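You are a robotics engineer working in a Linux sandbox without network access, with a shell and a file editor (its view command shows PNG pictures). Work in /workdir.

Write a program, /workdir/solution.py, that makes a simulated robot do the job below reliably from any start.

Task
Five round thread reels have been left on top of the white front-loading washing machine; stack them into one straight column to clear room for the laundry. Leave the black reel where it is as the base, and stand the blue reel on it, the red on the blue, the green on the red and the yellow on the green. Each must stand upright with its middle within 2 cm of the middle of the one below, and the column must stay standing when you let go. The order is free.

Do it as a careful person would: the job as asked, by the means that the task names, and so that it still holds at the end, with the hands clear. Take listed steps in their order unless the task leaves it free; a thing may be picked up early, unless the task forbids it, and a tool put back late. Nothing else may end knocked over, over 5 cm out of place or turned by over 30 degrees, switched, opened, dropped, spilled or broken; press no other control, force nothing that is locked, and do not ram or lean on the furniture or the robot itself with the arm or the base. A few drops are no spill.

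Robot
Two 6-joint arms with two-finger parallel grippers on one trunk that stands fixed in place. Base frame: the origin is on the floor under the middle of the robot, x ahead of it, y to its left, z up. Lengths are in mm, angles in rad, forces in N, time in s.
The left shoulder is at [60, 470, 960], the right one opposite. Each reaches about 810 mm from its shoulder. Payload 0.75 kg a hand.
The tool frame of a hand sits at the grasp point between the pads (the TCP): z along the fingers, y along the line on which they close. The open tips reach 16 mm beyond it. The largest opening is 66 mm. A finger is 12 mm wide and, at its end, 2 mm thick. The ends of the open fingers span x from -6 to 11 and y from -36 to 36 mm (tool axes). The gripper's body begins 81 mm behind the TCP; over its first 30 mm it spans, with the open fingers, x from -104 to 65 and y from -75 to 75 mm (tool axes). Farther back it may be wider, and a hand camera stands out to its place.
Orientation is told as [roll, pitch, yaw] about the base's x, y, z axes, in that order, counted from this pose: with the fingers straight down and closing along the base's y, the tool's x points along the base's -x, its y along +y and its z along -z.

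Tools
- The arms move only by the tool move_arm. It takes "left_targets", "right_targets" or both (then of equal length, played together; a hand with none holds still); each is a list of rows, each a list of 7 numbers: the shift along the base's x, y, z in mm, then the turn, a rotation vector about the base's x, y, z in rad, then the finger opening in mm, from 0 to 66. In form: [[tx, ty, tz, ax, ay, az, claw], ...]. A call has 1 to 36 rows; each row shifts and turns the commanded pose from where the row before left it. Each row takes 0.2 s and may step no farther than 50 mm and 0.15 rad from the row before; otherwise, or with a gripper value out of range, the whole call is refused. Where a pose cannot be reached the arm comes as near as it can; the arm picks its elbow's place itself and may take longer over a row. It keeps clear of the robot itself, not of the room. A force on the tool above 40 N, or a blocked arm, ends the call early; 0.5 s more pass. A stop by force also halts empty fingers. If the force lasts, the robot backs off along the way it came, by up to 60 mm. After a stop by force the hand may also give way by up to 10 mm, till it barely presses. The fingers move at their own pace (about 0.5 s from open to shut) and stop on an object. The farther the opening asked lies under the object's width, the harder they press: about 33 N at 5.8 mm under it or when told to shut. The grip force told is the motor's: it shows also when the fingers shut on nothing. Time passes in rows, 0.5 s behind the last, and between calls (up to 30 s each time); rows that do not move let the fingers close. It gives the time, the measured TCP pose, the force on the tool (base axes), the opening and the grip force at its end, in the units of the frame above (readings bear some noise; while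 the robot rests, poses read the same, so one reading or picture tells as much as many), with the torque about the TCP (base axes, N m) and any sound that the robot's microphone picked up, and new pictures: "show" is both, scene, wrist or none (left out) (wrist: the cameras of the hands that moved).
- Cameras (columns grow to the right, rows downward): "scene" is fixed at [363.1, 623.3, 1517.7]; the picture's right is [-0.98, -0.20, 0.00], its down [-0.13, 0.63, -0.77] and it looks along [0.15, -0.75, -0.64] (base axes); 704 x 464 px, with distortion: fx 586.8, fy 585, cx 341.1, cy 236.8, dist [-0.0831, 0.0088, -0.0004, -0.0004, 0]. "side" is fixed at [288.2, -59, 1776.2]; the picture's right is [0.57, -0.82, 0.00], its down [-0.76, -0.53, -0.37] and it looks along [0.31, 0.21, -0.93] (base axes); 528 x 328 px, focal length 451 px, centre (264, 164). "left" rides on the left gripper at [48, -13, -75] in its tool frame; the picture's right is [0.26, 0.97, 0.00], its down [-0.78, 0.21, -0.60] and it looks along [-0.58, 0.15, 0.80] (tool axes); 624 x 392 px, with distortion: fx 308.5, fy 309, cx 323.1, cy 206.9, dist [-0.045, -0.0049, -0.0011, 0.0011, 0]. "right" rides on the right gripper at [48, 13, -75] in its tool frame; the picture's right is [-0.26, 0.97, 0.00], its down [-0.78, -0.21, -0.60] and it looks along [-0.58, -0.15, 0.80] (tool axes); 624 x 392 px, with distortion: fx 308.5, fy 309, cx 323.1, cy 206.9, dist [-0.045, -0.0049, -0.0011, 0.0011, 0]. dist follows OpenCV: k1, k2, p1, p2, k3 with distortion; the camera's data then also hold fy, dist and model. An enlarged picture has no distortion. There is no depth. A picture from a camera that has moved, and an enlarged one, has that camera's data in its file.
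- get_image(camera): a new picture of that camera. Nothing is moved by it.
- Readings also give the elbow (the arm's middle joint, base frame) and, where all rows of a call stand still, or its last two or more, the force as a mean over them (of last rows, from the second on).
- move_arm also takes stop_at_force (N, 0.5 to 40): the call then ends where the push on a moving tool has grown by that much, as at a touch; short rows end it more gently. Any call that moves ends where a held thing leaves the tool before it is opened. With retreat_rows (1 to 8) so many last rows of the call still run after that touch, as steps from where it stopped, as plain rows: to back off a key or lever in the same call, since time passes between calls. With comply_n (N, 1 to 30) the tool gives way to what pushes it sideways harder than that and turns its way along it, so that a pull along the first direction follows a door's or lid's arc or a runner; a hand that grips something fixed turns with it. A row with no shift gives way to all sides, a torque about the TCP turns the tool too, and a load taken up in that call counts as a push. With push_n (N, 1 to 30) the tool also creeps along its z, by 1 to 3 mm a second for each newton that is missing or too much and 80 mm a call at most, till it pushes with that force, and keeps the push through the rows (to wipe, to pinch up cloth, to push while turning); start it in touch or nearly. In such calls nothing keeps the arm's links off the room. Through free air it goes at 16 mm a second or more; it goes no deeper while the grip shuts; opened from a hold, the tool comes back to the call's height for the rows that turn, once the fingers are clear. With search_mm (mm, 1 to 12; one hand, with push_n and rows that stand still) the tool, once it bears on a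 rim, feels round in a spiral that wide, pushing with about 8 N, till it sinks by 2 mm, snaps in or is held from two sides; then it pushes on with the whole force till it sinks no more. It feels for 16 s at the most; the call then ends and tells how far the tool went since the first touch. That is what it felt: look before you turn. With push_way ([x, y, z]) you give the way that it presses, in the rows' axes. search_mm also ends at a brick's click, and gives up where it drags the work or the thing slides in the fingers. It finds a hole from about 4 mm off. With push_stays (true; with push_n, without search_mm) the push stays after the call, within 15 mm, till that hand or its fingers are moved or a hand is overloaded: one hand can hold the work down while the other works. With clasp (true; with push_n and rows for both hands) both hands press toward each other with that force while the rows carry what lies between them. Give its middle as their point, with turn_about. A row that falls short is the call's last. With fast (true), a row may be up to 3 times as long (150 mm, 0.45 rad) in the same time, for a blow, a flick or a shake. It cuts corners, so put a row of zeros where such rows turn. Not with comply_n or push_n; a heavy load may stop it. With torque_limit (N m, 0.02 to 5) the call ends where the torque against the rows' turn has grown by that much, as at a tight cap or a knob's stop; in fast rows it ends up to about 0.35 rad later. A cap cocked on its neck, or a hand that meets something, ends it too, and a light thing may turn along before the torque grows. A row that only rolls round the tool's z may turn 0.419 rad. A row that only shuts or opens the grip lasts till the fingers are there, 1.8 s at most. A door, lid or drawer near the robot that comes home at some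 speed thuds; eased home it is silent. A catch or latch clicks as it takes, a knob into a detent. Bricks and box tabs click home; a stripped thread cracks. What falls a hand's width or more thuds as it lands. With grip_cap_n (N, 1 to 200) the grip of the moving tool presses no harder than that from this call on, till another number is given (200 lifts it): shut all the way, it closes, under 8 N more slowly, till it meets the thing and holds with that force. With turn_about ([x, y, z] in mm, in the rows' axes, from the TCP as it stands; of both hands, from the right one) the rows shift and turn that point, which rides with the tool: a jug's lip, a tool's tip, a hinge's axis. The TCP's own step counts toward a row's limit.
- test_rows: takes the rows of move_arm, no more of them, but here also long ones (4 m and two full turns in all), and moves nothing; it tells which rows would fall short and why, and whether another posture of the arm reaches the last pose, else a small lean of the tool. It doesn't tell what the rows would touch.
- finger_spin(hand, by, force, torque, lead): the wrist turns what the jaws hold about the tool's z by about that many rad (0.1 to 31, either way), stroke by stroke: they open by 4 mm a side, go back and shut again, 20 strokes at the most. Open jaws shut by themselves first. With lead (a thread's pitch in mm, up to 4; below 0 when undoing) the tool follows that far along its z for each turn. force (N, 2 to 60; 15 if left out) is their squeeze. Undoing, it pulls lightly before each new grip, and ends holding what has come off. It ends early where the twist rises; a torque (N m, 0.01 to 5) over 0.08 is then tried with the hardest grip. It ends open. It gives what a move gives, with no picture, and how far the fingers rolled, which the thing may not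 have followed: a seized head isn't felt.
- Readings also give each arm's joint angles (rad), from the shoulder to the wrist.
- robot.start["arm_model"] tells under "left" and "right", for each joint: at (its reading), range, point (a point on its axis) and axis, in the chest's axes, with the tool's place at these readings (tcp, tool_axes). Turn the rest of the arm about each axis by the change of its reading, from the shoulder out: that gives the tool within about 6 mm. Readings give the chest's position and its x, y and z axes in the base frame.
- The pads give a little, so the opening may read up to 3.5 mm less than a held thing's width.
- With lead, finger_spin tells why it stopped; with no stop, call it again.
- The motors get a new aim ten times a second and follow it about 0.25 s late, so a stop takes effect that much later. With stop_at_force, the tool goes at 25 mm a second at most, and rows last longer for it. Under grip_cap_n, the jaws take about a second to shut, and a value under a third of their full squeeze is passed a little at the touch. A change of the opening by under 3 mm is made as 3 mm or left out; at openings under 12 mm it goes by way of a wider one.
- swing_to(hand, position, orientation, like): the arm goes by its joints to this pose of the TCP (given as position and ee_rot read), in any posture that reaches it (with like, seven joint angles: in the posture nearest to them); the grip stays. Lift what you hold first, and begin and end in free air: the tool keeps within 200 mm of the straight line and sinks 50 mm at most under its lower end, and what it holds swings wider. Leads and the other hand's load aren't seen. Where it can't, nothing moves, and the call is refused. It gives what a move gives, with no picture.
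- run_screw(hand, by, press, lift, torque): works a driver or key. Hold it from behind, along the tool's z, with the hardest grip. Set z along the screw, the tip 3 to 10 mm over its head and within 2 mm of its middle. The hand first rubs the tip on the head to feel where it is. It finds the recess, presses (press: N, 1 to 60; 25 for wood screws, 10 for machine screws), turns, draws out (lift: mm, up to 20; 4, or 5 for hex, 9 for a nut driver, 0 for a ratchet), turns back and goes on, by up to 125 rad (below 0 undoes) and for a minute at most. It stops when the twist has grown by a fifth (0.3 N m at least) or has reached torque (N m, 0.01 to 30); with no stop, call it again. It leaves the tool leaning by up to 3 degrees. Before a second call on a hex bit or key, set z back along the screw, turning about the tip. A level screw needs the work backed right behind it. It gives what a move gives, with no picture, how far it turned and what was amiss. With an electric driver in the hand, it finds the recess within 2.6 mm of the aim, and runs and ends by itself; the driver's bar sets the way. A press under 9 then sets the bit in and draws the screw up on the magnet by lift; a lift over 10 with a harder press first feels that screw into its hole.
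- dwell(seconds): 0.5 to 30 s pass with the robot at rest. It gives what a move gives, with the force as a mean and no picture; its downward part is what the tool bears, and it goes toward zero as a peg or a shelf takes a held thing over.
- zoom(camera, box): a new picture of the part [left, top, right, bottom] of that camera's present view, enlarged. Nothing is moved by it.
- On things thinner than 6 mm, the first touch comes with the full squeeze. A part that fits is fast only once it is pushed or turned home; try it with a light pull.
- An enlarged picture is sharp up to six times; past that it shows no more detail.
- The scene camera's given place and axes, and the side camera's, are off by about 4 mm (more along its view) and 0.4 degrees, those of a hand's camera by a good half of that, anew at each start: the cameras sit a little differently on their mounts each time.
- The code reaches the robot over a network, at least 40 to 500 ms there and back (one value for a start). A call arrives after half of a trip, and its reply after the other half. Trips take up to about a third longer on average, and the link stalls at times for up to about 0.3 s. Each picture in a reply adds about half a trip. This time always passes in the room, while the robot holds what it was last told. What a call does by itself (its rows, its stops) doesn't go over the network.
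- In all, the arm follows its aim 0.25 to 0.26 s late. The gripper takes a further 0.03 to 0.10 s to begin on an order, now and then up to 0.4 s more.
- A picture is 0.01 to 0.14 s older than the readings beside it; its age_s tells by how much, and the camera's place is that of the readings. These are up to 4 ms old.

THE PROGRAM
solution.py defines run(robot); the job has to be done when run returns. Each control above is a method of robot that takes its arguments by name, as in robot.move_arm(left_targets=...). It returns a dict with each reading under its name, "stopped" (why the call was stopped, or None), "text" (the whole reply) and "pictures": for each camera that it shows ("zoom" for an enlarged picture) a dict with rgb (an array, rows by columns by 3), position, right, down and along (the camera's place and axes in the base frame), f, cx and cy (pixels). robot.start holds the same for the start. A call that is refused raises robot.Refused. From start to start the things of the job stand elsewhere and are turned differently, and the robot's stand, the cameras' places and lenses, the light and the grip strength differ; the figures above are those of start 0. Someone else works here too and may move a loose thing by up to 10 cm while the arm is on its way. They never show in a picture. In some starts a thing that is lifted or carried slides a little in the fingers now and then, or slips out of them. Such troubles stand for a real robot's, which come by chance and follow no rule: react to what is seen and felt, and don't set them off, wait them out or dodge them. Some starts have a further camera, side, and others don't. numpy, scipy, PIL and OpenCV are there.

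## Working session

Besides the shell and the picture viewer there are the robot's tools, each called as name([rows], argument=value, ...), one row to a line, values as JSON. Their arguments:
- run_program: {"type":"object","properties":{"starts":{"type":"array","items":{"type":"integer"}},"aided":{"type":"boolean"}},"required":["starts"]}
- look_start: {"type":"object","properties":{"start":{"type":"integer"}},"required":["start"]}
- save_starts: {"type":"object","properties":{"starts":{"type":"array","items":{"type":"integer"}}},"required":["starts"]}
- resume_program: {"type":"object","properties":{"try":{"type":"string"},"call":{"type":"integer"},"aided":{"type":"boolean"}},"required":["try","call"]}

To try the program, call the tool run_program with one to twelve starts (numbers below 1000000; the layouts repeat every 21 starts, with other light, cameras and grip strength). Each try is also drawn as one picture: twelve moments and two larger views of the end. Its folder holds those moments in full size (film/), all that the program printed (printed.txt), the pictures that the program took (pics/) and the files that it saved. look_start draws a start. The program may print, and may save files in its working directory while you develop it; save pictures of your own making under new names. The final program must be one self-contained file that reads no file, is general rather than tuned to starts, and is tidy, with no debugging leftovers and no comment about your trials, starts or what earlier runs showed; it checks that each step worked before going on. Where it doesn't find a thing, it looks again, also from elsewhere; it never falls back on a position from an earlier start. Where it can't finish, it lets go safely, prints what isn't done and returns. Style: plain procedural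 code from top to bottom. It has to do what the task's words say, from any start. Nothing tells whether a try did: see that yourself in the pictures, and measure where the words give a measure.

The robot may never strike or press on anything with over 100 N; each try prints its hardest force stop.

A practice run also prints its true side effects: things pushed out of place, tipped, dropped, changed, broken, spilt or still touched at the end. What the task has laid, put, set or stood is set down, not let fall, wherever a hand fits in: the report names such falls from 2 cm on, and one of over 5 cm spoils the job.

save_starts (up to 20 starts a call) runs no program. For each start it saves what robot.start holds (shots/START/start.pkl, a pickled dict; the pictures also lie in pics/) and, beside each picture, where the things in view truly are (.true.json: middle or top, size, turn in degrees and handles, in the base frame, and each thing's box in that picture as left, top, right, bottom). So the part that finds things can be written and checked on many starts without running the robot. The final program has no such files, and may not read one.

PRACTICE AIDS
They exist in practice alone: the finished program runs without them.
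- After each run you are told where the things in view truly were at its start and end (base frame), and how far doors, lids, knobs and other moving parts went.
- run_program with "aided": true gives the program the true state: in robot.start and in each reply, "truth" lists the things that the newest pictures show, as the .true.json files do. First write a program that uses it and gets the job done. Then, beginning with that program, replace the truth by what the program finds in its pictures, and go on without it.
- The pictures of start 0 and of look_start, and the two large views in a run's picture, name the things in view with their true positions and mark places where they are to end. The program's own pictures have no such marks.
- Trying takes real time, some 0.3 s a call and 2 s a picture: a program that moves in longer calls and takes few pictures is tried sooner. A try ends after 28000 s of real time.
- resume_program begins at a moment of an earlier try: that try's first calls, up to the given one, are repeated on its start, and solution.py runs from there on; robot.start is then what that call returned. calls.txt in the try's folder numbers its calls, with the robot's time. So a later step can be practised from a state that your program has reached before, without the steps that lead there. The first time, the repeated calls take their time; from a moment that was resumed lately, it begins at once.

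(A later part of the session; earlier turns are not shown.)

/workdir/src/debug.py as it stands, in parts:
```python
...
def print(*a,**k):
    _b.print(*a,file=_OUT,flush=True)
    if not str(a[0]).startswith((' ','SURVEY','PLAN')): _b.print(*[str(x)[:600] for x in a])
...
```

```bash
cd /workdir && cat src/5_job.py src/debug.py
```

```text
# ---------------------------------------------------------------- finding things

def search(picture, room, colour):
    """The likeliest places (centre, axis) of a reel in a picture, standing at any level or lying."""
    if room["top"] is None:
        found = reel_candidates(picture, colour, np.arange(*SPACE_Z, 40), [UP], 3)
    else:
        found = (reel_candidates(picture, colour, room["top"] + HEIGHT * (np.arange(5) + 0.5), [UP], 3)
                 + reel_candidates(picture, colour, [room["top"] + FLANGE],
                                   [heading(angle) for angle in np.arange(12) * np.pi / 12], 3))
    return [(centre, axis) for _, centre, axis in sorted(found, key=lambda candidate: -candidate[0])[:4]]


def confirm(picture, room, colour, centre, axis):
    """The reel's centre and axis if its outline fits there, at a height where a reel can rest; else None."""
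    mask, eye = colour_mask(picture, colour), picture["position"]
    centres = eye + np.outer(np.linspace(0.85, 1.15, 11), centre - eye)
    centres = (centres[:, None] + grid((-3, 0, 3), (-3, 0, 3)) @ [picture["right"], picture["down"]]).reshape(-1, 3)
    centre = centres[match_reels(picture, mask, centres, axis).argmax()]
    centre, axis, quality, _ = fit_reel(picture, mask, centre, axis, centre, 60, 0.03 if axis[2] else 0.15)
    if quality < 0.45:
        return None
    if is_upright((centre, axis)):
        axis = UP
    if room["top"] is None:
        return centre, axis
    if is_upright((centre, axis)):
        height = room["top"] + HEIGHT * (np.clip(np.floor((centre[2] - room["top"]) / HEIGHT), 0, 4) + 0.5)
    else:
        height, axis = room["top"] + FLANGE, unit(axis * [1, 1, 0])
    if abs(height - centre[2]) > 35:
        return None
    return eye + (centre - eye) * (height - eye[2]) / (centre[2] - eye[2]), axis


def missing_reels(room):
    held = [arm["held"]["colour"] for arm in room["arms"] if arm["held"]]
    return [colour for colour in ORDER if colour not in held and colour not in room["reels"]]


def is_hidden(picture, point, things, radius):
    """Whether one of the things (points with this radius) lies between the camera and the point."""
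    sight_line, offsets = unit(point - picture["position"]), np.reshape(things, (-1, 3)) - point
    return ((np.linalg.norm(np.cross(offsets, sight_line), axis=1) < radius) & (offsets @ sight_line < -FLANGE)).any()


def find_from_fixed(robot, room, camera):
    """Find the missing reels in a fixed camera's picture, and measure each in an enlarged one."""
    picture = room["pictures"][camera] = robot.get_image(camera=camera)["pictures"][camera]
    size = np.array(picture["rgb"].shape[1::-1])
    for colour in missing_reels(room):
        for centre, axis in search(picture, room, colour):
            corner = np.clip(project(picture, centre) - size / 10, 0, size - size / 5)
            box = [int(value) for value in (*corner, *(corner + size / 5))]
            reel = confirm(robot.zoom(camera=camera, box=box)["pictures"]["zoom"], room, colour, centre, axis)
            if reel:
                room["reels"][colour] = reel
                break


def find_from_hand(robot, room, arm):
    """Find the missing reels in a hand's picture, taking its bearings from a known reel."""
    picture = hand_picture(robot, arm)
    if any(register(arm, picture, colour, reel, 45) for colour, reel in room["reels"].items()
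           if in_view(picture["rgb"], project(picture, reel[0]), 40)):
        picture = hand_picture(robot, arm)
    for colour in missing_reels(room):
        for centre, axis in search(picture, room, colour):
            reel = confirm(picture, room, colour, centre, axis)
            if reel:
                room["reels"][colour] = reel
                break


def find_from_elsewhere(robot, room):
    """Look for the missing reels with the free hands, from where they are and then from other places."""
    for y, arm in itertools.product((None, 0, 200, -200), room["arms"]):
        if arm["held"] or not missing_reels(room):
            continue
        if y is not None:
            point = np.array([np.mean(SPACE_X), y, room["top"]])
            way = heading(bearing(arm, point))
            position = arm["shoulder"] + np.clip((point - arm["shoulder"]) @ way - 230, 330, 450) * way
            position[2] = room["top"] + 210
            slope = np.arctan2(210, np.linalg.norm((point - position)[:2]) + 80)
            travel(robot, room, arm, (position, grip_turn(UP, way, slope + 0.25)))
        find_from_hand(robot, room, arm)
        park(robot, room, arm)


def measure_top(robot, room):
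    """Find the height of the machine's top, and a part of it that is safe to use, from the reels on it."""
    for camera in room["cameras"]:
        if len(room["reels"]) < 3:
            find_from_fixed(robot, room, camera)
    for arm in room["arms"]:
        if not room["reels"]:
            find_from_hand(robot, room, arm)
    if not room["reels"]:
        raise Setback("no reel is seen")
    centres = np.array([centre for centre, _ in room["reels"].values()])
    room["top"] = np.median(centres[centres[:, 2] < centres[:, 2].min() + 35, 2]) - HEIGHT / 2
    room["ground"] = Delaunay((centres[:, None, :2] + grid((-5, 5), (-5, 5))).reshape(-1, 2))
    room["reels"] = {}


def survey(robot, room):
    """Find all reels that are not in a hand, and the cork. A reel that others hide keeps its last place."""
    if room["top"] is None:
        measure_top(robot, room)
    last_seen, room["reels"], room["pictures"] = room["reels"], {}, {}
    for camera in room["cameras"]:
        if missing_reels(room):
            find_from_fixed(robot, room, camera)
            seen = [centre for centre, _ in room["reels"].values()]
            for colour in missing_reels(room):
                if colour in last_seen and is_hidden(room["pictures"][camera], last_seen[colour][0], seen, 40):
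                    room["reels"][colour] = last_seen[colour]
    if missing_reels(room):
        print("looking with the hands for:", ", ".join(missing_reels(room)))
        find_from_elsewhere(robot, room)
    find_cork(robot, room, room["pictures"]["scene"])
    if "black" in room["reels"] and is_upright(room["reels"]["black"]):
        room["base"] = room["reels"]["black"][0]


def find_cork(robot, room, scene):
    """Note where the cork stands; where only another camera shows it, it gets a wider margin."""
    others = [room["reels"]["yellow"][0]] if "yellow" in room["reels"] else []
    cork = cork_in(scene, room["top"], others)
    if cork is not None:
        room["corks"] = [(cork, CORK_RADIUS + 4)]
    if room["corks"] is None:
        views = [([robot.get_image(camera=camera)["pictures"][camera] for camera in room["cameras"][1:]], 15),
                 ([hand_picture(robot, arm) for arm in room["arms"]], 30)]
        for pictures, margin in views:
            corks = [cork_in(picture, room["top"], others) for picture in pictures]
            room["corks"] = room["corks"] or [(cork, CORK_RADIUS + margin) for cork in corks if cork is not None]


def check_unmoved(robot, room, arm):
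    """See that the fixed camera does not show the bare top where it showed a reel before."""
    picture = robot.get_image(camera="scene")["pictures"]["scene"]
    find_cork(robot, room, picture)
    whitened = colour_mask(picture, "white") - colour_mask(room["pictures"]["scene"], "white")
    position, turn = hand_pose(arm)
    elbow = elbow_at(arm, arm["joints"])
    links = np.vstack([position + hand_shape(arm["grip"]) @ turn.T, np.linspace(arm["shoulder"], elbow, 12),
                       np.linspace(elbow, position - arm["hand"] * turn[:, 2], 12)])
    for colour, (centre, axis) in room["reels"].items():
        middle = project(picture, (3 * centre + reel_shape(centre, axis)) / 4)
        if look_up(whitened, middle).mean() > 0.6 and not is_hidden(picture, centre, links, 70):
            arm["shift"] = np.zeros(3)
            raise Setback(f"the {colour} reel has been moved")


def register(arm, picture, colour, reel, reach):
    """Find a reel of known place in the hand's picture, within reach of where the hand expects it,
    and correct the hand's place and tilt by it."""
    centre, axis = reel
    mask, steps = colour_mask(picture, colour), np.linspace(-reach, reach, 2 * int(reach / 2.2) + 1)
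    offsets = grid(steps, steps, np.linspace(-reach, reach, 7))
    sight_line = unit(centre - picture["position"])
    sideways = unit(np.cross(axis, sight_line))
    centres = centre + offsets @ [sideways, np.cross(sight_line, sideways), sight_line]
    scores = match_reels(picture, mask, centres, axis) - 0.08 * np.linalg.norm(offsets, axis=1) / reach
    seen, seen_axis, quality, _ = fit_reel(picture, mask, centres[scores.argmax()], axis, centre, reach / 3, reach / 500)
    if quality < 0.35 or np.linalg.norm(seen - centre) > 1.5 * reach:
        return False
    correction, position = turn_between(seen_axis, axis), hand_pose(arm)[0]
    arm["tilt"] = correction @ arm["tilt"]
    arm["shift"] = arm["shift"] + centre - position - correction @ (seen - position)
    return True


def find_again(room, arm, picture, colour, reach):
    """Register the hand by a reel; if that is not there, forget its place and the hand's corrections."""
    if not register(arm, picture, colour, room["reels"][colour], reach):
        del room["reels"][colour]
        arm["shift"], arm["tilt"] = np.zeros(3), np.eye(3)
        raise Setback(f"the {colour} reel is not where it was")


def measure_held(arm, picture):
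    """Measure how the reel sits in the fingers, where it may have slid or turned."""
    held, (position, turn) = arm["held"], hand_pose(arm)
    mask, steps = colour_mask(picture, held["colour"]), np.arange(-20, 21, 2)
    offsets = grid(steps, (-3, 0, 3), steps)
    centres, options = position + (held["centre"] + offsets) @ turn.T, []
    for angle in np.linspace(-0.6, 0.6, 7):
        axis = turn @ rotation([0, angle, 0]) @ held["axis"]
        scores = match_reels(picture, mask, centres, axis) - 0.003 * np.linalg.norm(offsets, axis=1) - 0.1 * abs(angle)
        options.append((scores.max(), centres[scores.argmax()], axis))
    _, centre, axis = max(options, key=lambda option: option[0])
    centre, axis, quality, _ = fit_reel(picture, mask, centre, axis, centre, 10, 0.2)
    if quality < 0.35:
        raise Setback(f"the {held['colour']} reel is not seen in the fingers")
    held["centre"], held["axis"] = turn.T @ (centre - position), turn.T @ axis


# ---------------------------------------------------------------- handling reels

def park(robot, room, arm):
    """Bring an arm back to where it started, out of the fixed camera's view of the reels."""
    if arm["away"]:
        arm["grip"] = arm["grip"] if arm["held"] else OPEN_WIDE
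        travel(robot, room, arm, in_room(arm, arm["home"]))
        swing_home(robot, arm)
        arm["away"] = False


def withdraw(robot, room, arm):
    """Lift the hand off whatever stands between its fingers and park it, going on after a stop."""
    for _ in range(3):
        try:
            if arm["away"]:
                move(robot, arm, [raised_pose(arm, 55)], pace=10.0)
                park(robot, room, arm)
        except (Setback, robot.Refused) as setback:
            print(setback)


def pick(robot, room, arm, colour, poses):
    """Close in on the reel under the eye of the hand's camera, grip it and lift it."""
    reel = room["reels"][colour]
    arm["grip"] = OPEN_TO_PICK
    travel(robot, room, arm, poses[0])
    find_again(room, arm, hand_picture(robot, arm), colour, 45)
    for pose, reach in zip(poses[:-1], (14, 12, 8)):
        settle(robot, arm, pose, 3.0)
        find_again(room, arm, hand_picture(robot, arm), colour, reach)
        if reach > 8:
            check_unmoved(robot, room, arm)
    for _ in range(3):
        settle(robot, arm, poses[-1], 1.5)
        find_again(room, arm, hand_picture(robot, arm), colour, 6)
        miss = poses[-1][1].T @ (hand_pose(arm)[0] - poses[-1][0])
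        if abs(miss[1]) < 2 and np.linalg.norm(miss) < 4:
            break
    position, turn = hand_pose(arm)
    set_grip(robot, arm, 2 * FLANGE + 6)
    set_grip(robot, arm, 0)
    if not 1.5 * THREAD < arm["opening"] < 2 * FLANGE + 4:
        set_grip(robot, arm, OPEN_TO_PICK)
        raise Setback(f"the fingers did not close on the {colour} reel")
    axis = turn.T @ reel[1]
    arm["held"] = {"colour": colour, "centre": turn.T @ (reel[0] - position), "axis": -np.sign(axis[0]) * axis}
    del room["reels"][colour]
    move(robot, arm, [raised_pose(arm, 25), (poses[1][0] + 35 * UP, turn)], pace=8.0)
    measure_held(arm, hand_picture(robot, arm))


def foot_offset(arm, target):
    """How far the held reel's foot is beside its place, and its rim's lowest point above it."""
    position, turn = hand_pose(arm)
    axis = turn @ arm["held"]["axis"]
    offset = position + turn @ arm["held"]["centre"] - HEIGHT / 2 * axis - (target - HEIGHT / 2 * UP)
    return np.hypot(*offset[:2]), offset[2] - FLANGE * np.hypot(*axis[:2])


def let_go(robot, room, arm, place):
    colour, arm["held"] = arm["held"]["colour"], None
    room["reels"][colour] = (place, UP)
    set_grip(robot, arm, 2 * FLANGE + 4)
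    set_grip(robot, arm, OPEN_WIDE if place[2] > room["top"] + HEIGHT else OPEN_TO_PICK)
    if arm["opening"] < OPEN_TO_PICK - 6:
        raise Setback("the fingers did not open")


def lower(robot, arm, distance):
    """Lower the hand gently, and tell whether it sank."""
    position, turn = hand_pose(arm)
    move(robot, arm, [(position - distance * UP, turn)], pace=1.5)
    return position[2] - hand_pose(arm)[0][2] > 0.8


def measure_both(robot, room, arm, base, reach):
    """Measure the held reel and the base reel in one picture. From close by the base may be out of view."""
    picture, reel = hand_picture(robot, arm), room["reels"][base]
    measure_held(arm, picture)
    shown = in_view(picture["rgb"], project(picture, outline(picture["position"], *reel, 0)[0]), 3).mean()
    if reach > HOVER or shown > 0.42:
        find_again(room, arm, picture, base, reach)
        return True
    return shown > 0.28 and register(arm, picture, base, reel, reach)


def stack(robot, room, arm, base, way):
    """Stand the held reel on the base reel, a little toward the column's axis, measuring one against the other."""
    held, below = arm["held"], room["reels"][base][0]
    target = below + HEIGHT * UP + (room["base"] - below) * [0.4, 0.4, 0]
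    travel(robot, room, arm, place_poses(arm, held, target, way)[0])
    measure_both(robot, room, arm, base, 40)
    for step, reach in ((0, 14), (1, 12)):
        settle(robot, arm, place_poses(arm, held, target, way)[step], 3.0)
        measure_both(robot, room, arm, base, reach)
        check_unmoved(robot, room, arm)
    for pose in place_poses(arm, held, target, way)[2:]:
        settle(robot, arm, pose, 2.0)
    stalls = 0
    for allowed in np.linspace(3.5, 7, 16):
        seen = measure_both(robot, room, arm, base, 7)
        beside, gap = foot_offset(arm, target)
        touches = (seen and gap < (2.5 if stalls else 0.7)) or (stalls >= 2 and gap < 7)
        if touches and beside < allowed:
            let_go(robot, room, arm, target)
            return
        if gap < -9:
            break
        if beside > (allowed - 1 if gap > 4.5 else allowed):
            if gap < 4.5:
                move(robot, arm, [raised_pose(arm, HOVER + 2)], pace=4.0)
            settle(robot, arm, place_pose(held, target, way, HOVER), 1.2)
            stalls = 0
        else:
            stalls = 0 if lower(robot, arm, max(gap - (3 if seen else 5), 2.5)) else stalls + 1
    raise Setback(f"the {held['colour']} reel could not be lined up with the {base} one")


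def set_down(robot, room, arm, spot, way):
    """Stand the held reel on the top, lowering it till the hand sinks no more."""
    held = arm["held"]
    travel(robot, room, arm, place_pose(held, spot, way, 70, 25))
    for lift in (24, 12):
        measure_held(arm, hand_picture(robot, arm))
        settle(robot, arm, place_pose(held, spot, way, lift), 2.0)
    stalls = 0
    for _ in range(18):
        stalls = 0 if lower(robot, arm, 2.5) else stalls + 1
        if stalls == 2:
            let_go(robot, room, arm, spot)
            return
    raise Setback("the top was not felt under the reel")


def column_height(room):
    """How many reels, from the black one up, stand as they should. One well off the middle is to be
    set again, unless it already bears another."""
    centres = [room["reels"][colour][0] for colour in itertools.takewhile(
        lambda colour: colour in room["reels"] and is_upright(room["reels"][colour]), ORDER)]
    offsets = []
    for level, centre in enumerate(centres):
        offset = np.linalg.norm((centre - centres[max(level - 1, 0)])[:2])
        if offset > 19 or abs(centre[2] - room["top"] - HEIGHT * (level + 0.5)) > HEIGHT / 2:
            break
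        offsets.append(offset)
    return len(offsets) - bool(offsets and offsets[-1] > 11)


def stand_aside(robot, room, arm, spots):
    """Stand the held reel on the first of these spots that the hand reaches, or on another free one."""
    for spot in spots + free_spots(room, arm["held"]["colour"]):
        rating, way = best_place(room, arm, arm["held"], spot)
        if rating > -np.inf:
            set_down(robot, room, arm, spot, way)
            return
    raise Setback(f"there is no place to stand the {arm['held']['colour']} reel")


def bring_next(robot, room, level):
    """Stack the next reel, or stand it where it can be taken better. A reel still in a hand comes first."""
    colour, arm, spots = ORDER[level], next((arm for arm in room["arms"] if arm["held"]), None), []
    target = room["reels"][ORDER[level - 1]][0] + HEIGHT * UP if level else room["base"]
    if arm is None:
        if colour not in room["reels"] or target is None:
            raise Setback(f"the {colour} reel is not found")
        arm, poses, goal = plan_carry(room, colour, target)
        spots = [] if level and goal is target else [goal]
        pick(robot, room, arm, colour, poses)
    if level and not spots and arm["held"]["colour"] == colour:
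        rating, way = best_place(room, arm, arm["held"], target)
        if rating > -np.inf:
            stack(robot, room, arm, ORDER[level - 1], way)
            return
    stand_aside(robot, room, arm, spots)


def run(robot):
    arms = [new_arm(robot.start, name) for name in ("left", "right")]
    room = {"arms": arms, "cameras": [name for name in ("scene", "side") if name in robot.start["pictures"]],
            "pictures": {}, "top": None, "ground": None, "base": None, "reels": {}, "corks": None}
    level = 0
    for rounds_left in range(ROUNDS, -1, -1):
        try:
            if rounds_left == ROUNDS:
                for arm in arms:
                    swing_home(robot, arm)
            survey(robot, room)
            level = column_height(room)
            if level == len(ORDER):
                print("done: the five reels stand in one column")
                return
            if rounds_left:
                bring_next(robot, room, level)
            for arm in arms:
                if arm["held"] and not rounds_left:
                    stand_aside(robot, room, arm, [])
        except (Setback, robot.Refused) as setback:
            print(setback)
        for arm in arms:
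            withdraw(robot, room, arm)
    print("not done; these reels are not in the column:", ", ".join(ORDER[level:]))


# ======== DEBUG
import time as _time, traceback as _tb
np.set_printoptions(suppress=True, precision=1, linewidth=200)
import builtins as _b
_OUT=open('log.txt','w')
def print(*a,**k):
    _b.print(*a,file=_OUT,flush=True)
    if not str(a[0]).startswith((' ','SURVEY','PLAN')): _b.print(*[str(x)[:600] for x in a])
_TILES=[]; _N=[0]; _LABEL=['']
def _wrap(name):
    def deco(f):
        old=globals()[name]
        globals()[name]=lambda *a,**k: f(old,*a,**k)
    return deco
@_wrap('fit_reel')
def _(old,picture,mask,start,axis,*a):
    r=old(picture,mask,start,axis,*a)
    im=np.ascontiguousarray(picture['rgb'][:,:,::-1]).copy()
    px=project(picture,outline(picture['position'],r[0],r[1],0.1)[0])
    for p in px[::2]: cv2.circle(im,(int(round(p[0])),int(round(p[1]))),1,(255,0,255),-1)
    c=np.clip(px.mean(0),[110,110],np.array(im.shape[1::-1])-110).astype(int)
    im=cv2.resize(im[c[1]-110:c[1]+110,c[0]-110:c[0]+110],(176,176),interpolation=cv2.INTER_AREA)
    cv2.putText(im,'%d q%.2f v%.2f'%(len(_TILES),r[2],r[3]),(2,170),0,0.45,(0,255,255),1)
    _TILES.append(im); _LABEL[0]='#%d q%.2f v%.2f'%(len(_TILES)-1,r[2],r[3])
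    return r
@_wrap('confirm')
def _(old,picture,room,colour,c,a):
    r=old(picture,room,colour,c,a)
    if r is None or room['top'] is None: print('   confirm',colour,_LABEL[0],c,None if r is None else r[0])
    return r
@_wrap('survey')
def _(old,robot,room):
    old(robot,room); print('SURVEY top %.1f'%(room['top'] or 0),{k:(v[0].round(1).tolist()+([] if v[1][2] else v[1].round(2).tolist())) for k,v in room['reels'].items()},[(c.round().tolist(),r) for c,r in room['corks'] or ()])
@_wrap('register')
def _(old,arm,picture,colour,reel,reach):
    s,t=arm['shift'],arm['tilt']; r=old(arm,picture,colour,reel,reach)
    print('   reg',colour,reach,r,_LABEL[0],'dshift',arm['shift']-s,'shift',arm['shift'],'tilt',np.degrees(Rotation.from_matrix(arm['tilt']).as_rotvec()))
    return r
@_wrap('measure_held')
def _(old,arm,picture):
    try: old(arm,picture)
    finally:
        h=arm['held']; print('   held',_LABEL[0],h['centre'],'pitch %.1f roll %.1f'%(np.degrees(np.arcsin(-h['axis'][2])),np.degrees(h['axis'][1])),'open',arm['opening'])
@_wrap('move')
def _(old,robot,arm,poses,pace=14.0):
    p0=hand_pose(arm)[0]; old(robot,arm,poses,pace); p,R=hand_pose(arm)
    print('      move',arm['name'][0],len(poses),'by',poses[-1][0]-p0,'err',p-poses[-1][0],np.degrees(Rotation.from_matrix(R@poses[-1][1].T).as_rotvec()),'lag',((joints_for(arm,arm['aim'])-arm['joints'])*1e3).round(),'q',arm['joints'][1:],'F %.0f'%np.linalg.norm(_LAST[0][arm['name']+'_ft_force']),'t',_LAST[0]['t'])
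@_wrap('foot_offset')
def _(old,arm,target):
    r=old(arm,target); print('   FOOT beside %.1f gap %.1f'%r); return r
@_wrap('plan_carry')
def _(old,room,colour,target):
    t=_time.process_time(); arm,poses,goal=old(room,colour,target); z=poses[-1][1][:,2]
    print('PLAN',colour,arm['name'],'pitch %.0f swing %.0f'%(np.degrees(np.arcsin(-z[2])),np.degrees(np.arctan2(z[1],z[0])-bearing(arm,poses[-1][0]))),'direct' if goal is target else 'RELAY',goal,'rate %.1f'%rate(arm,poses,hand_shape(OPEN_TO_PICK),obstacles(room,arm,colour),room['top']),'cpu %.1f'%(_time.process_time()-t))
    return arm,poses,goal
_LOG=[]; _LAST=[None]
@_wrap('send')
def _(old,robot,arm,rows):
    b=arm['joints']
    try: old(robot,arm,rows)
    finally:
        r=_LAST[0]; n=arm['name']
        _LOG.append(np.r_[n=='left',r['t'],len(rows),joints_for(arm,arm['aim']),arm['joints'],b,r[n+'_joint angles'],r[n+'_ft_force'],arm['way'],bool(r['stopped'])])
class _Robot:
    def __init__(s,r): s._r=r; s.start=r.start; s.Refused=r.Refused
    def __getattr__(s,n):
        def call(**k):
            r=getattr(s._r,n)(**k); _N[0]+=1
            if n=='move_arm': _LAST[0]=r
            odd=[l for l in r['text'].split('\n') if not l.startswith(('t:','left_','right_','chest','stops so far','stopped in')) and 'times; it has' not in l and 'joints allow a turn' not in l]
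            if n in ('move_arm','swing_to') and (r['stopped'] or odd): print('!!! call',_N[0],'t',r.get('t'),r['stopped'],odd)
            return r
        return call
@_wrap('run')
def _(old,robot):
    try: old(_Robot(robot))
    except Exception: print('CRASH',_tb.format_exc())
    finally:
        np.save('log.npy',np.array(_LOG))
        T=_TILES+[np.zeros((176,176,3),np.uint8)]*(-len(_TILES)%60)
        for b in range(0,len(T),60):
            cv2.imwrite('fits%d.jpg'%(b//60),np.vstack([np.hstack(T[b+i:b+i+10]) for i in range(0,60,10)]))
```

```bash
cd /workdir/runs && ls 010_start1 010_start1/film | head -40; grep -v '^      move' 010_start1/log.txt | cut -c1-210 | tail -n +60 | head -110
```

```text
010_start1:
calls.txt
film
film.png
fits0.jpg
fits1.jpg
fits2.jpg
fits3.jpg
log.npy
log.txt
pics
printed.txt
solution.py

010_start1/film:
00_0s.png
01_56s.png
02_107s.png
03_213s.png
04_350s.png
05_472s.png
06_531s.png
07_664s.png
08_792s.png
09_908s.png
10_954s.png
11_1030s.png
   held #63 q0.69 v1.00 [ 0.8 -0.4 -0.2] pitch 34.8 roll 0.8 open 29.4
   reg red 14 True #64 q0.46 v1.00 dshift [-0.4  0.2 -0.9] shift [-8.3 17.7  1.6] tilt [-5.6 -4.1 -0.2]
   held #65 q0.66 v1.00 [ 1.7 -0.3  1.3] pitch 32.7 roll -0.6 open 29.4
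   reg red 12 True #66 q0.76 v0.79 dshift [-0.9 -5.8  5.6] shift [-9.3 11.9  7.3] tilt [-5.1 -4.1 -0.2]
   held #67 q0.60 v1.00 [ 0.8 -0.4  0.6] pitch 32.3 roll -0.2 open 29.4
   reg red 7 True #68 q0.63 v0.20 dshift [ 4.  -2.2  5.1] shift [-5.3  9.7 12.4] tilt [-5.1 -3.7 -0.2]
   FOOT beside 4.9 gap 10.7
   held #69 q0.66 v1.00 [ 1.  -0.4  0.1] pitch 31.5 roll -0.0 open 29.4
   reg red 7 True #70 q0.84 v0.39 dshift [ 2.6 -1.2 -2.6] shift [-2.7  8.6  9.8] tilt [-5.7 -3.2 -0.2]
   FOOT beside 3.5 gap 2.4
   held #71 q0.65 v1.00 [ 1.7 -0.3  0.6] pitch 32.9 roll -0.2 open 29.4
   reg red 7 True #72 q0.85 v0.35 dshift [1.3 0.1 0.8] shift [-1.4  8.7 10.6] tilt [-6.1 -2.7 -0.1]
   FOOT beside 5.1 gap 3.2
   held #73 q0.62 v1.00 [ 1.  -0.   0.2] pitch 31.5 roll 0.6 open 29.4
   reg red 7 True #74 q0.83 v0.36 dshift [ 0.6 -0.2 -0.2] shift [-0.8  8.5 10.5] tilt [-6.  -2.5 -0.1]
   FOOT beside 0.2 gap 4.6
   held #75 q0.58 v1.00 [ 1.   0.1 -0.2] pitch 32.2 roll 0.4 open 29.4
   reg red 7 True #76 q0.89 v0.39 dshift [ 0.9 -0.6 -0.7] shift [0.1 8.  9.8] tilt [-5.8 -2.4 -0.1]
   FOOT beside 0.9 gap 3.0
   held #77 q0.64 v1.00 [1.  0.1 0. ] pitch 32.1 roll 0.5 open 29.4
   reg red 7 True #78 q0.89 v0.39 dshift [ 0.4 -0.4 -0.1] shift [0.5 7.5 9.8] tilt [-5.6 -2.2 -0.1]
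   FOOT beside 1.9 gap 3.2
   held #79 q0.59 v1.00 [ 1.5 -0.4  0. ] pitch 30.0 roll 1.5 open 29.4
   reg red 7 True #80 q0.86 v0.39 dshift [ 0.   0.7 -0.3] shift [0.6 8.2 9.4] tilt [-5.7 -2.  -0.1]
   FOOT beside 1.9 gap 0.9
   held #81 q0.59 v1.00 [ 1.2 -0.1  0.3] pitch 32.9 roll 1.0 open 29.4
   reg red 7 True #82 q0.90 v0.41 dshift [-0.6  0.3 -0.8] shift [-0.1  8.6  8.7] tilt [-5.7 -1.9 -0.1]
   FOOT beside 3.4 gap 1.1
SURVEY top 853.1 {'black': [607.8, 62.1, 880.6], 'blue': [606.6, 62.1, 935.6], 'red': [605.2, 61.4, 990.6], 'green': [608.7, 59.8, 1045.6], 'yellow': [669.8, -33.0, 880.6]} [([486.0, -120.0, 868.0], 18.0)]
PLAN yellow right pitch 35 swing 0 RELAY [570.  -45.  880.6] rate 14.3 cpu 1.8
   reg yellow 45 True #88 q0.83 v1.00 dshift [ 7.   5.  -0.4] shift [ 7.   5.  -0.4] tilt [-0.4  1.2  0. ]
   reg yellow 14 True #89 q0.91 v1.00 dshift [ 0.8 -0.  -0.4] shift [ 7.8  5.  -0.7] tilt [-0.4  1.4  0. ]
   reg yellow 12 True #90 q0.90 v1.00 dshift [ 2.3  1.5 -1.2] shift [10.   6.5 -1.9] tilt [-0.2  1.7  0. ]
   reg yellow 8 True #91 q0.94 v1.00 dshift [0.3 0.5 0.1] shift [10.3  7.  -1.8] tilt [-0.5  1.9  0. ]
   reg yellow 6 True #92 q0.76 v1.00 dshift [ 0.7  0.7 -0.4] shift [11.   7.7 -2.2] tilt [-0.5  1.8  0. ]
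   held #93 q0.94 v1.00 [ 1.7  2.3 -0.5] pitch 32.9 roll -0.9 open 29.8
   held #94 q0.77 v1.00 [ 2.5  2.4 -0.8] pitch 34.3 roll -0.3 open 29.4
   held #95 q0.81 v1.00 [ 2.1  2.7 -1.1] pitch 34.7 roll -0.1 open 29.4
   confirm yellow #100 q0.06 v1.00 [573.  -45.  869.1] None
   confirm yellow #101 q0.16 v1.00 [579.  -60.  880.6] None
SURVEY top 853.1 {'black': [607.8, 62.1, 880.6], 'blue': [606.6, 62.1, 935.6], 'red': [605.2, 61.4, 990.6], 'green': [608.7, 59.8, 1045.6], 'yellow': [570.0, -45.0, 880.6]} [([486.0, -120.0, 868.0], 18.0)]
PLAN yellow left pitch 30 swing 10 direct [ 608.7   59.8 1100.6] rate 18.5 cpu 0.3
   reg yellow 45 True #102 q0.86 v1.00 dshift [-1.2 13.4 -0.1] shift [-1.3 21.9  8.6] tilt [-4.5 -1.5 -0.1]
   reg yellow 14 True #103 q0.86 v1.00 dshift [-0.8 -0.8 -0.2] shift [-2.1 21.1  8.4] tilt [-4.6 -1.4 -0.1]
   reg yellow 12 True #104 q0.89 v1.00 dshift [-2.8 -9.6 -3.4] shift [-4.9 11.5  5. ] tilt [-5.  -0.4 -0.1]
   reg yellow 8 True #105 q0.75 v1.00 dshift [ 2.5 -1.5  1.4] shift [-2.4 10.   6.4] tilt [-5.  -0.7 -0.1]
   reg yellow 6 True #106 q0.65 v1.00 dshift [ 2.  -0.6  1. ] shift [-0.4  9.4  7.5] tilt [-5.1 -0.6 -0.1]
   held #107 q0.71 v1.00 [ 0.5 -1.1 -0.7] pitch 32.2 roll -0.5 open 29.4
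   held #108 q0.66 v1.00 [-0.4 -0.7 -3.1] pitch 34.6 roll -0.1 open 29.4
   reg green 40 True #109 q0.39 v1.00 dshift [-18.1  12.6  -5.1] shift [-18.6  22.    2.3] tilt [-6.  -5.7 -0.3]
   held #110 q0.72 v1.00 [ 1.4 -0.7 -2. ] pitch 31.9 roll 1.4 open 29.4
   reg green 14 True #111 q0.46 v1.00 dshift [ 1.2 -0.7  1.2] shift [-17.4  21.3   3.6] tilt [-5.9 -6.3 -0.3]
   held #112 q0.67 v1.00 [ 1.  -0.9 -1.4] pitch 30.2 roll 1.4 open 29.4
   reg green 12 True #113 q0.75 v0.75 dshift [ 3.5 -7.   4.5] shift [-13.9  14.3   8. ] tilt [-5.9 -6.  -0.3]
the left arm does not reach that pose
SURVEY top 853.1 {'black': [607.8, 62.0, 880.6], 'blue': [606.6, 62.1, 935.6], 'red': [605.2, 61.4, 990.6], 'green': [608.7, 59.9, 1045.6]} [([486.0, -120.0, 868.0], 18.0)]
   held #118 q0.74 v1.00 [ 2.  -0.6 -2.2] pitch 31.4 roll 1.6 open 29.1
   held #119 q0.75 v1.00 [ 1.4 -0.3 -2.7] pitch 31.5 roll 1.6 open 29.1
SURVEY top 853.1 {'black': [607.8, 62.0, 880.6], 'blue': [606.6, 61.9, 935.6], 'red': [605.2, 61.4, 990.6], 'green': [608.7, 59.8, 1045.6], 'yellow': [570.0, 0.0, 880.6]} [([486.0, -120.0, 868.0], 18.0)]
PLAN yellow left pitch 20 swing 20 direct [ 608.7   59.8 1100.6] rate 17.4 cpu 2.9
   reg yellow 45 True #124 q0.83 v1.00 dshift [-2.7 11.5  1.3] shift [-16.6  25.9   9.4] tilt [-4.1 -2.2 -0.2]
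   reg yellow 14 True #125 q0.89 v1.00 dshift [ 0.7 -2.4 -0.2] shift [-15.9  23.5   9.2] tilt [-4.2 -1.5 -0.2]
   reg yellow 12 True #126 q0.76 v1.00 dshift [ -4.5 -10.2  -8. ] shift [-20.4  13.3   1.2] tilt [-4.8 -1.1 -0.2]
   reg yellow 8 True #127 q0.65 v1.00 dshift [1.3 0.2 1.4] shift [-19.1  13.5   2.6] tilt [-5.3 -0.8 -0.1]
   reg yellow 6 True #128 q0.75 v1.00 dshift [ 1.4 -0.1  1.5] shift [-17.7  13.4   4.1] tilt [-5.2 -0.2 -0.1]
   held #129 q0.71 v0.95 [18.4 -0.9  5.1] pitch 22.2 roll -0.4 open 28.5
   held #130 q0.75 v0.86 [18.1 -0.5  2.7] pitch 22.7 roll -2.5 open 28.5
   reg green 40 False #131 q0.00 v1.00 dshift [0. 0. 0.] shift [-17.7  13.4   4.1] tilt [-5.2 -0.2 -0.1]
the green reel is not where it was
SURVEY top 853.1 {'black': [607.8, 62.1, 880.6], 'blue': [606.6, 62.1, 935.6], 'red': [605.2, 61.4, 990.6], 'green': [608.7, 59.8, 1045.6]} [([486.0, -120.0, 868.0], 18.0)]
   held #136 q0.72 v0.86 [19.4 -0.2  3.9] pitch 23.1 roll -2.1 open 28.2
   reg green 40 False #137 q0.00 v0.88 dshift [0. 0. 0.] shift [0. 0. 0.] tilt [0. 0. 0.]
the green reel is not where it was
SURVEY top 853.1 {'black': [607.8, 62.1, 880.6], 'blue': [606.6, 62.1, 935.6], 'red': [605.2, 61.4, 990.6], 'green': [608.7, 59.9, 1045.6]} [([486.0, -120.0, 868.0], 18.0)]
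   held #142 q0.76 v0.85 [19.8 -0.6  3.9] pitch 23.9 roll -1.8 open 28.2
   reg green 40 False #143 q0.00 v0.86 dshift [0. 0. 0.] shift [0. 0. 0.] tilt [0. 0. 0.]
the green reel is not where it was
SURVEY top 853.1 {'black': [607.8, 62.1, 880.6], 'blue': [606.6, 62.1, 935.6], 'red': [605.2, 61.4, 990.6], 'green': [608.7, 59.8, 1045.6]} [([486.0, -120.0, 868.0], 18.0)]
   held #148 q0.77 v0.85 [19.7 -0.8  4. ] pitch 23.9 roll -1.5 open 28.2
   reg green 40 False #149 q0.00 v0.89 dshift [0. 0. 0.] shift [0. 0. 0.] tilt [0. 0. 0.]
the green reel is not where it was
SURVEY top 853.1 {'black': [607.8, 62.0, 880.6], 'blue': [606.6, 62.1, 935.6], 'red': [605.2, 61.4, 990.6], 'green': [608.7, 59.9, 1045.6]} [([486.0, -120.0, 868.0], 18.0)]
   held #154 q0.76 v0.85 [19.7 -0.7  3.7] pitch 23.8 roll -1.4 open 27.8
   reg green 40 False #155 q0.00 v0.90 dshift [0. 0. 0.] shift [0. 0. 0.] tilt [0. 0. 0.]
the green reel is not where it was
SURVEY top 853.1 {'black': [607.8, 62.1, 880.6], 'blue': [606.6, 62.1, 935.6], 'red': [605.2, 61.4, 990.6], 'green': [608.7, 59.9, 1045.6]} [([486.0, -120.0, 868.0], 18.0)]
   held #160 q0.73 v0.85 [20.  -0.8  3.4] pitch 24.1 roll -1.4 open 27.8
   reg green 40 False #161 q0.00 v0.89 dshift [0. 0. 0.] shift [0. 0. 0.] tilt [0. 0. 0.]
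the green reel is not where it was
SURVEY top 853.1 {'black': [607.8, 62.1, 880.6], 'blue': [606.6, 62.1, 935.6], 'red': [605.2, 61.4, 990.6], 'green': [608.7, 59.8, 1045.6]} [([486.0, -120.0, 868.0], 18.0)]
   held #166 q0.73 v0.85 [20.1 -0.8  3.8] pitch 24.2 roll -1.2 open 27.8
   reg green 40 False #167 q0.00 v1.00 dshift [0. 0. 0.] shift [0. 0. 0.] tilt [0. 0. 0.]
the green reel is not where it was
SURVEY top 853.1 {'black': [607.8, 62.1, 880.6], 'blue': [606.6, 62.1, 935.6], 'red': [605.2, 61.4, 990.6], 'green': [608.7, 59.9, 1045.6]} [([486.0, -120.0, 868.0], 18.0)]
   held #172 q0.79 v0.85 [19.6 -0.9  3.4] pitch 24.5 roll -1.2 open 27.8
   reg green 40 False #173 q0.00 v0.79 dshift [0. 0. 0.] shift [0. 0. 0.] tilt [0. 0. 0.]
the green reel is not where it was
SURVEY top 853.1 {'black': [607.8, 62.1, 880.6], 'blue': [606.6, 62.1, 935.6], 'red': [605.2, 61.3, 990.6], 'green': [608.7, 59.9, 1045.6]} [([486.0, -120.0, 868.0], 18.0)]
   held #178 q0.77 v0.85 [19.9 -0.7  3.6] pitch 22.9 roll -1.1 open 27.8
   reg green 40 False #179 q0.00 v0.78 dshift [0. 0. 0.] shift [0. 0. 0.] tilt [0. 0. 0.]
the green reel is not where it was
SURVEY top 853.1 {'black': [607.8, 62.1, 880.6], 'blue': [606.6, 62.1, 935.6], 'red': [605.2, 61.4, 990.6], 'green': [608.7, 59.9, 1045.6]} [([486.0, -120.0, 868.0], 18.0)]
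   held #184 q0.76 v0.85 [19.7 -1.   3.6] pitch 23.6 roll -1.1 open 27.8
   reg green 40 False #185 q0.00 v0.80 dshift [0. 0. 0.] shift [0. 0. 0.] tilt [0. 0. 0.]
the green reel is not where it was
SURVEY top 853.1 {'black': [607.8, 62.1, 880.6], 'blue': [606.6, 62.1, 935.6], 'red': [605.2, 61.4, 990.6], 'green': [608.7, 59.9, 1045.6]} [([486.0, -120.0, 868.0], 18.0)]
   held #190 q0.78 v0.85 [20.  -0.8  3.4] pitch 23.4 roll -1.0 open 27.8
   reg green 40 False #191 q0.00 v0.89 dshift [0. 0. 0.] shift [0. 0. 0.] tilt [0. 0. 0.]
the green reel is not where it was
SURVEY top 853.1 {'black': [607.8, 62.1, 880.6], 'blue': [606.6, 62.1, 935.6], 'red': [605.2, 61.3, 990.6], 'green': [608.7, 59.9, 1045.6]} [([486.0, -120.0, 868.0], 18.0)]
```

```bash
cd /workdir/runs/010_start1 && ls pics | wc -l && ls pics | tail -30 && grep -n 'does not reach' -B12 -A6 log.txt | cut -c1-230 && sed -n 1,8p calls.txt
```

```text
446
475_zoom.json
475_zoom.png
477_left.json
477_left.png
481_scene.json
481_scene.png
482_zoom.json
482_zoom.png
483_zoom.json
483_zoom.png
484_zoom.json
484_zoom.png
485_zoom.json
485_zoom.png
487_left.json
487_left.png
491_scene.json
491_scene.png
492_zoom.json
492_zoom.png
493_zoom.json
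493_zoom.png
494_zoom.json
494_zoom.png
495_zoom.json
495_zoom.png
498_left.json
498_left.png
500_left.json
500_left.png
225-      move l 2 by [-47.5  32.9  67.5] err [  1.2   2.9 -12.2] [0.9 0.5 0.1] lag [ -4.  38.  -7. -13.  -2.  11.] q [ 0.7  1.1  0.8  0.4 -0.9] F 20 t 510.9
226-   held #107 q0.71 v1.00 [ 0.5 -1.1 -0.7] pitch 32.2 roll -0.5 open 29.4
227-      move l 2 by [-19.6  98.5 206.3] err [-1.2 -0.7 -8.1] [ 0.3  0.6 -0. ] lag [  3.  41. -29.  -3.  11.   7.] q [ 1.   0.9  0.2  0.9 -0.1] F 11 t 515.7
228-   held #108 q0.66 v1.00 [-0.4 -0.7 -3.1] pitch 34.6 roll -0.1 open 29.4
229-   reg green 40 True #109 q0.39 v1.00 dshift [-18.1  12.6  -5.1] shift [-18.6  22.    2.3] tilt [-6.  -5.7 -0.3]
230-      move l 1 by [ 20.2 -13.1  11. ] err [ 0.7  0.3 -0.9] [ 0.1  0.1 -0.1] lag [ -2.  10.   1.   4. -10.  -4.] q [ 0.9  0.5  0.1  1.2 -0.1] F 10 t 526.2
231-   held #110 q0.72 v1.00 [ 1.4 -0.7 -2. ] pitch 31.9 roll 1.4 open 29.4
232-   reg green 14 True #111 q0.46 v1.00 dshift [ 1.2 -0.7  1.2] shift [-17.4  21.3   3.6] tilt [-5.9 -6.3 -0.3]
233-      move l 1 by [ 38.3 -29.6 -30.8] err [ 0.1  1.5 -4.7] [0.5 0.6 0.1] lag [ -1.   8.  -6.   5. -11.  -5.] q [ 0.8  0.5  0.1  0.9 -0.1] F 13 t 530.1
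234-   held #112 q0.67 v1.00 [ 1.  -0.9 -1.4] pitch 30.2 roll 1.4 open 29.4
235-   reg green 12 True #113 q0.75 v0.75 dshift [ 3.5 -7.   4.5] shift [-13.9  14.3   8. ] tilt [-5.9 -6.  -0.3]
236-      move l 1 by [-4.1  6.1 17. ] err [ 1.2 -0.6 -2.8] [ 0.2  0.2 -0.1] lag [-1. 31.  7.  5. -9. -5.] q [ 0.8  0.6  0.1  0.9 -0.1] F 20 t 534.6
237:the left arm does not reach that pose
238-      move l 1 by [-24.7  18.5  55. ] err [ 2.2 -0.  -9.3] [0.7 0.8 0.4] lag [ -2.  51. -13.  -7.  -1.   7.] q [ 0.9  0.6  0.1  1.  -0.1] F 9 t 537.1
239-      move l 1 by [-233.3  118.   -35. ] err [ 1.2  0.6 -0.3] [-0.1 -0.2 -0. ] lag [-2. 21. -3. -3. -1. -4.] q [ 1.3  1.   0.   1.8 -0.9] F 16 t 547.1
240-SURVEY top 853.1 {'black': [607.8, 62.0, 880.6], 'blue': [606.6, 62.1, 935.6], 'red': [605.2, 61.4, 990.6], 'green': [608.7, 59.9, 1045.6]} [([486.0, -120.0, 868.0], 18.0)]
241-      move l 1 by [ 256.4 -185.  -183.2] err [1.9 0.5 0.5] [ 0.1 -0.1  0.2] lag [ -2.  11.   7.   2. -12.  -4.] q [ 0.6  0.8  0.7  0.7 -0.8] F 9 t 563.4
242-   held #118 q0.74 v1.00 [ 2.  -0.6 -2.2] pitch 31.4 roll 1.6 open 29.1
243-      move l 1 by [ 22.2 -10.8 -46.2] err [-2.   0.1 -3.1] [0.3 0.4 0. ] lag [  2.   6.  -9.   5. -10.  -1.] q [ 0.4  0.6  0.7  0.7 -0.8] F 14 t 570.7
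1 0.9 s swing_to
2 1.8 s swing_to
3 2.0 s get_image
4 3.7 s zoom
5 4.9 s zoom
6 5.4 s zoom
7 6.0 s zoom
8 6.6 s zoom
```

View /workdir/runs/010_start1/fits2.jpg

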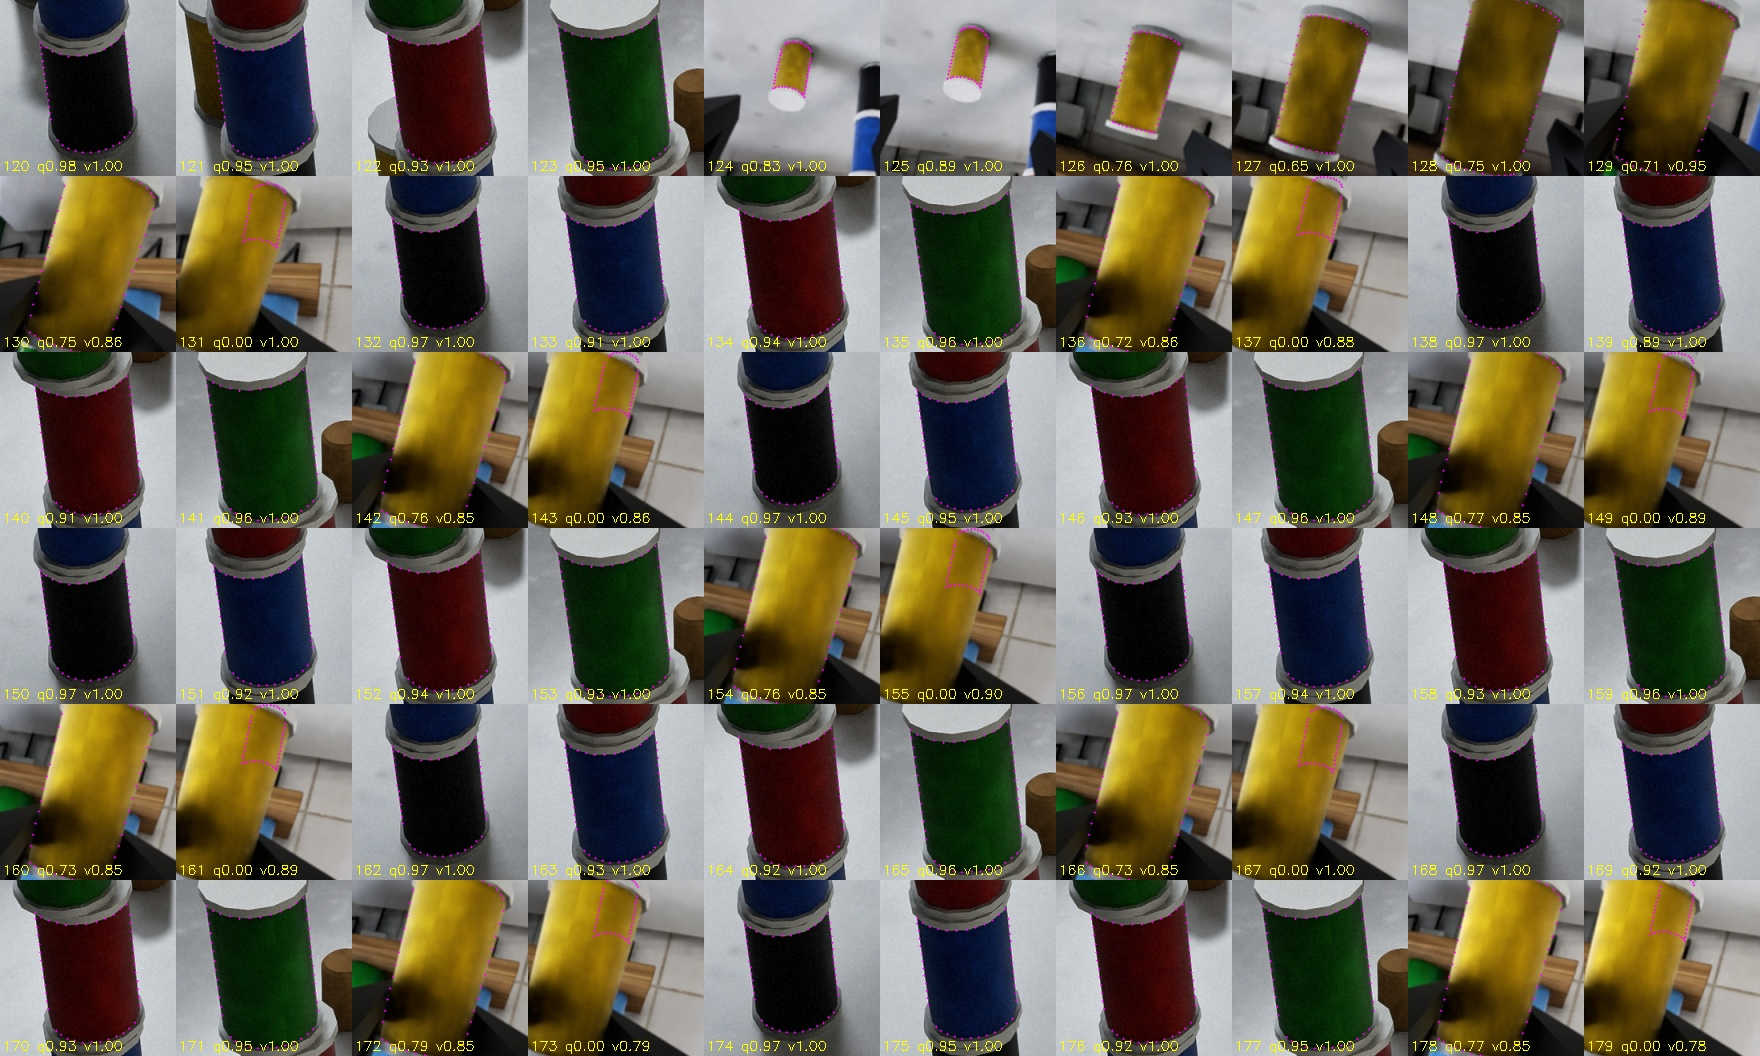

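```bash
cd /workdir/runs/010_start1 && python3 -c "
import cv2,glob,numpy as np
fs=sorted(glob.glob('pics/*_left.png'))
sel=[f for f in fs if 195<int(f[5:8])<380]
print(sel)
"; grep -n 'reg green 40' log.txt | head -3; grep -n get_image calls.txt | sed -n 60,100p | tr '\n' ' '
```

```text
['pics/198_left.png', 'pics/200_left.png', 'pics/202_left.png', 'pics/204_left.png', 'pics/272_left.png', 'pics/275_left.png', 'pics/278_left.png', 'pics/284_left.png', 'pics/286_left.png', 'pics/292_left.png', 'pics/294_left.png', 'pics/297_left.png', 'pics/300_left.png', 'pics/314_left.png', 'pics/317_left.png', 'pics/336_left.png', 'pics/338_left.png', 'pics/341_left.png', 'pics/344_left.png', 'pics/349_left.png', 'pics/354_left.png', 'pics/357_left.png', 'pics/367_left.png', 'pics/377_left.png']
229:   reg green 40 True #109 q0.39 v1.00 dshift [-18.1  12.6  -5.1] shift [-18.6  22.    2.3] tilt [-6.  -5.7 -0.3]
272:   reg green 40 False #131 q0.00 v1.00 dshift [0. 0. 0.] shift [-17.7  13.4   4.1] tilt [-5.2 -0.2 -0.1]
279:   reg green 40 False #137 q0.00 v0.88 dshift [0. 0. 0.] shift [0. 0. 0.] tilt [0. 0. 0.]
198:198 373.1 s get_image 200:200 376.8 s get_image 201:201 377.2 s get_image 203:203 384.1 s get_image 207:207 392.8 s get_image 212:212 408.1 s get_image 214:214 415.1 s get_image 217:217 420.7 s get_image 233:233 452.1 s get_image 241:241 466.1 s get_image 244:244 471.2 s get_image 245:245 471.7 s get_image 247:247 476.4 s get_image 248:248 476.9 s get_image 253:253 489.5 s get_image 255:255 495.5 s get_image 260:260 511.1 s get_image 262:262 515.9 s get_image 265:265 526.5 s get_image 266:266 527.2 s get_image 268:268 530.3 s get_image 269:269 531.1 s get_image 275:275 548.2 s get_image 282:282 563.6 s get_image 285:285 572.3 s get_image 297:297 598.1 s get_image 303:303 614.1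 s get_image 305:305 616.4 s get_image 306:306 616.9 s get_image 308:308 624.9 s get_image 309:309 625.4 s get_image 311:311 630.7 s get_image 316:316 641.7 s get_image 321:321 657.2 s get_image 323:323 664.3 s get_image 327:327 676.2 s get_image 333:333 688.4 s get_image 337:337 699.5 s get_image 343:343 711.7 s get_image 347:347 722.7 s get_image 353:353 734.9 s get_image 
```

```bash
cd /workdir/runs/010_start1 && python3 -c "
import cv2,glob,numpy as np
fs=['pics/%03d_left.png'%i for i in (294,297,300,354,357,367)]
ims=[cv2.imread(f) for f in fs]
cv2.imwrite('/tmp/m.png',np.vstack([np.hstack(ims[:3]),np.hstack(ims[3:])]))
"
```

```text
(no output)
```

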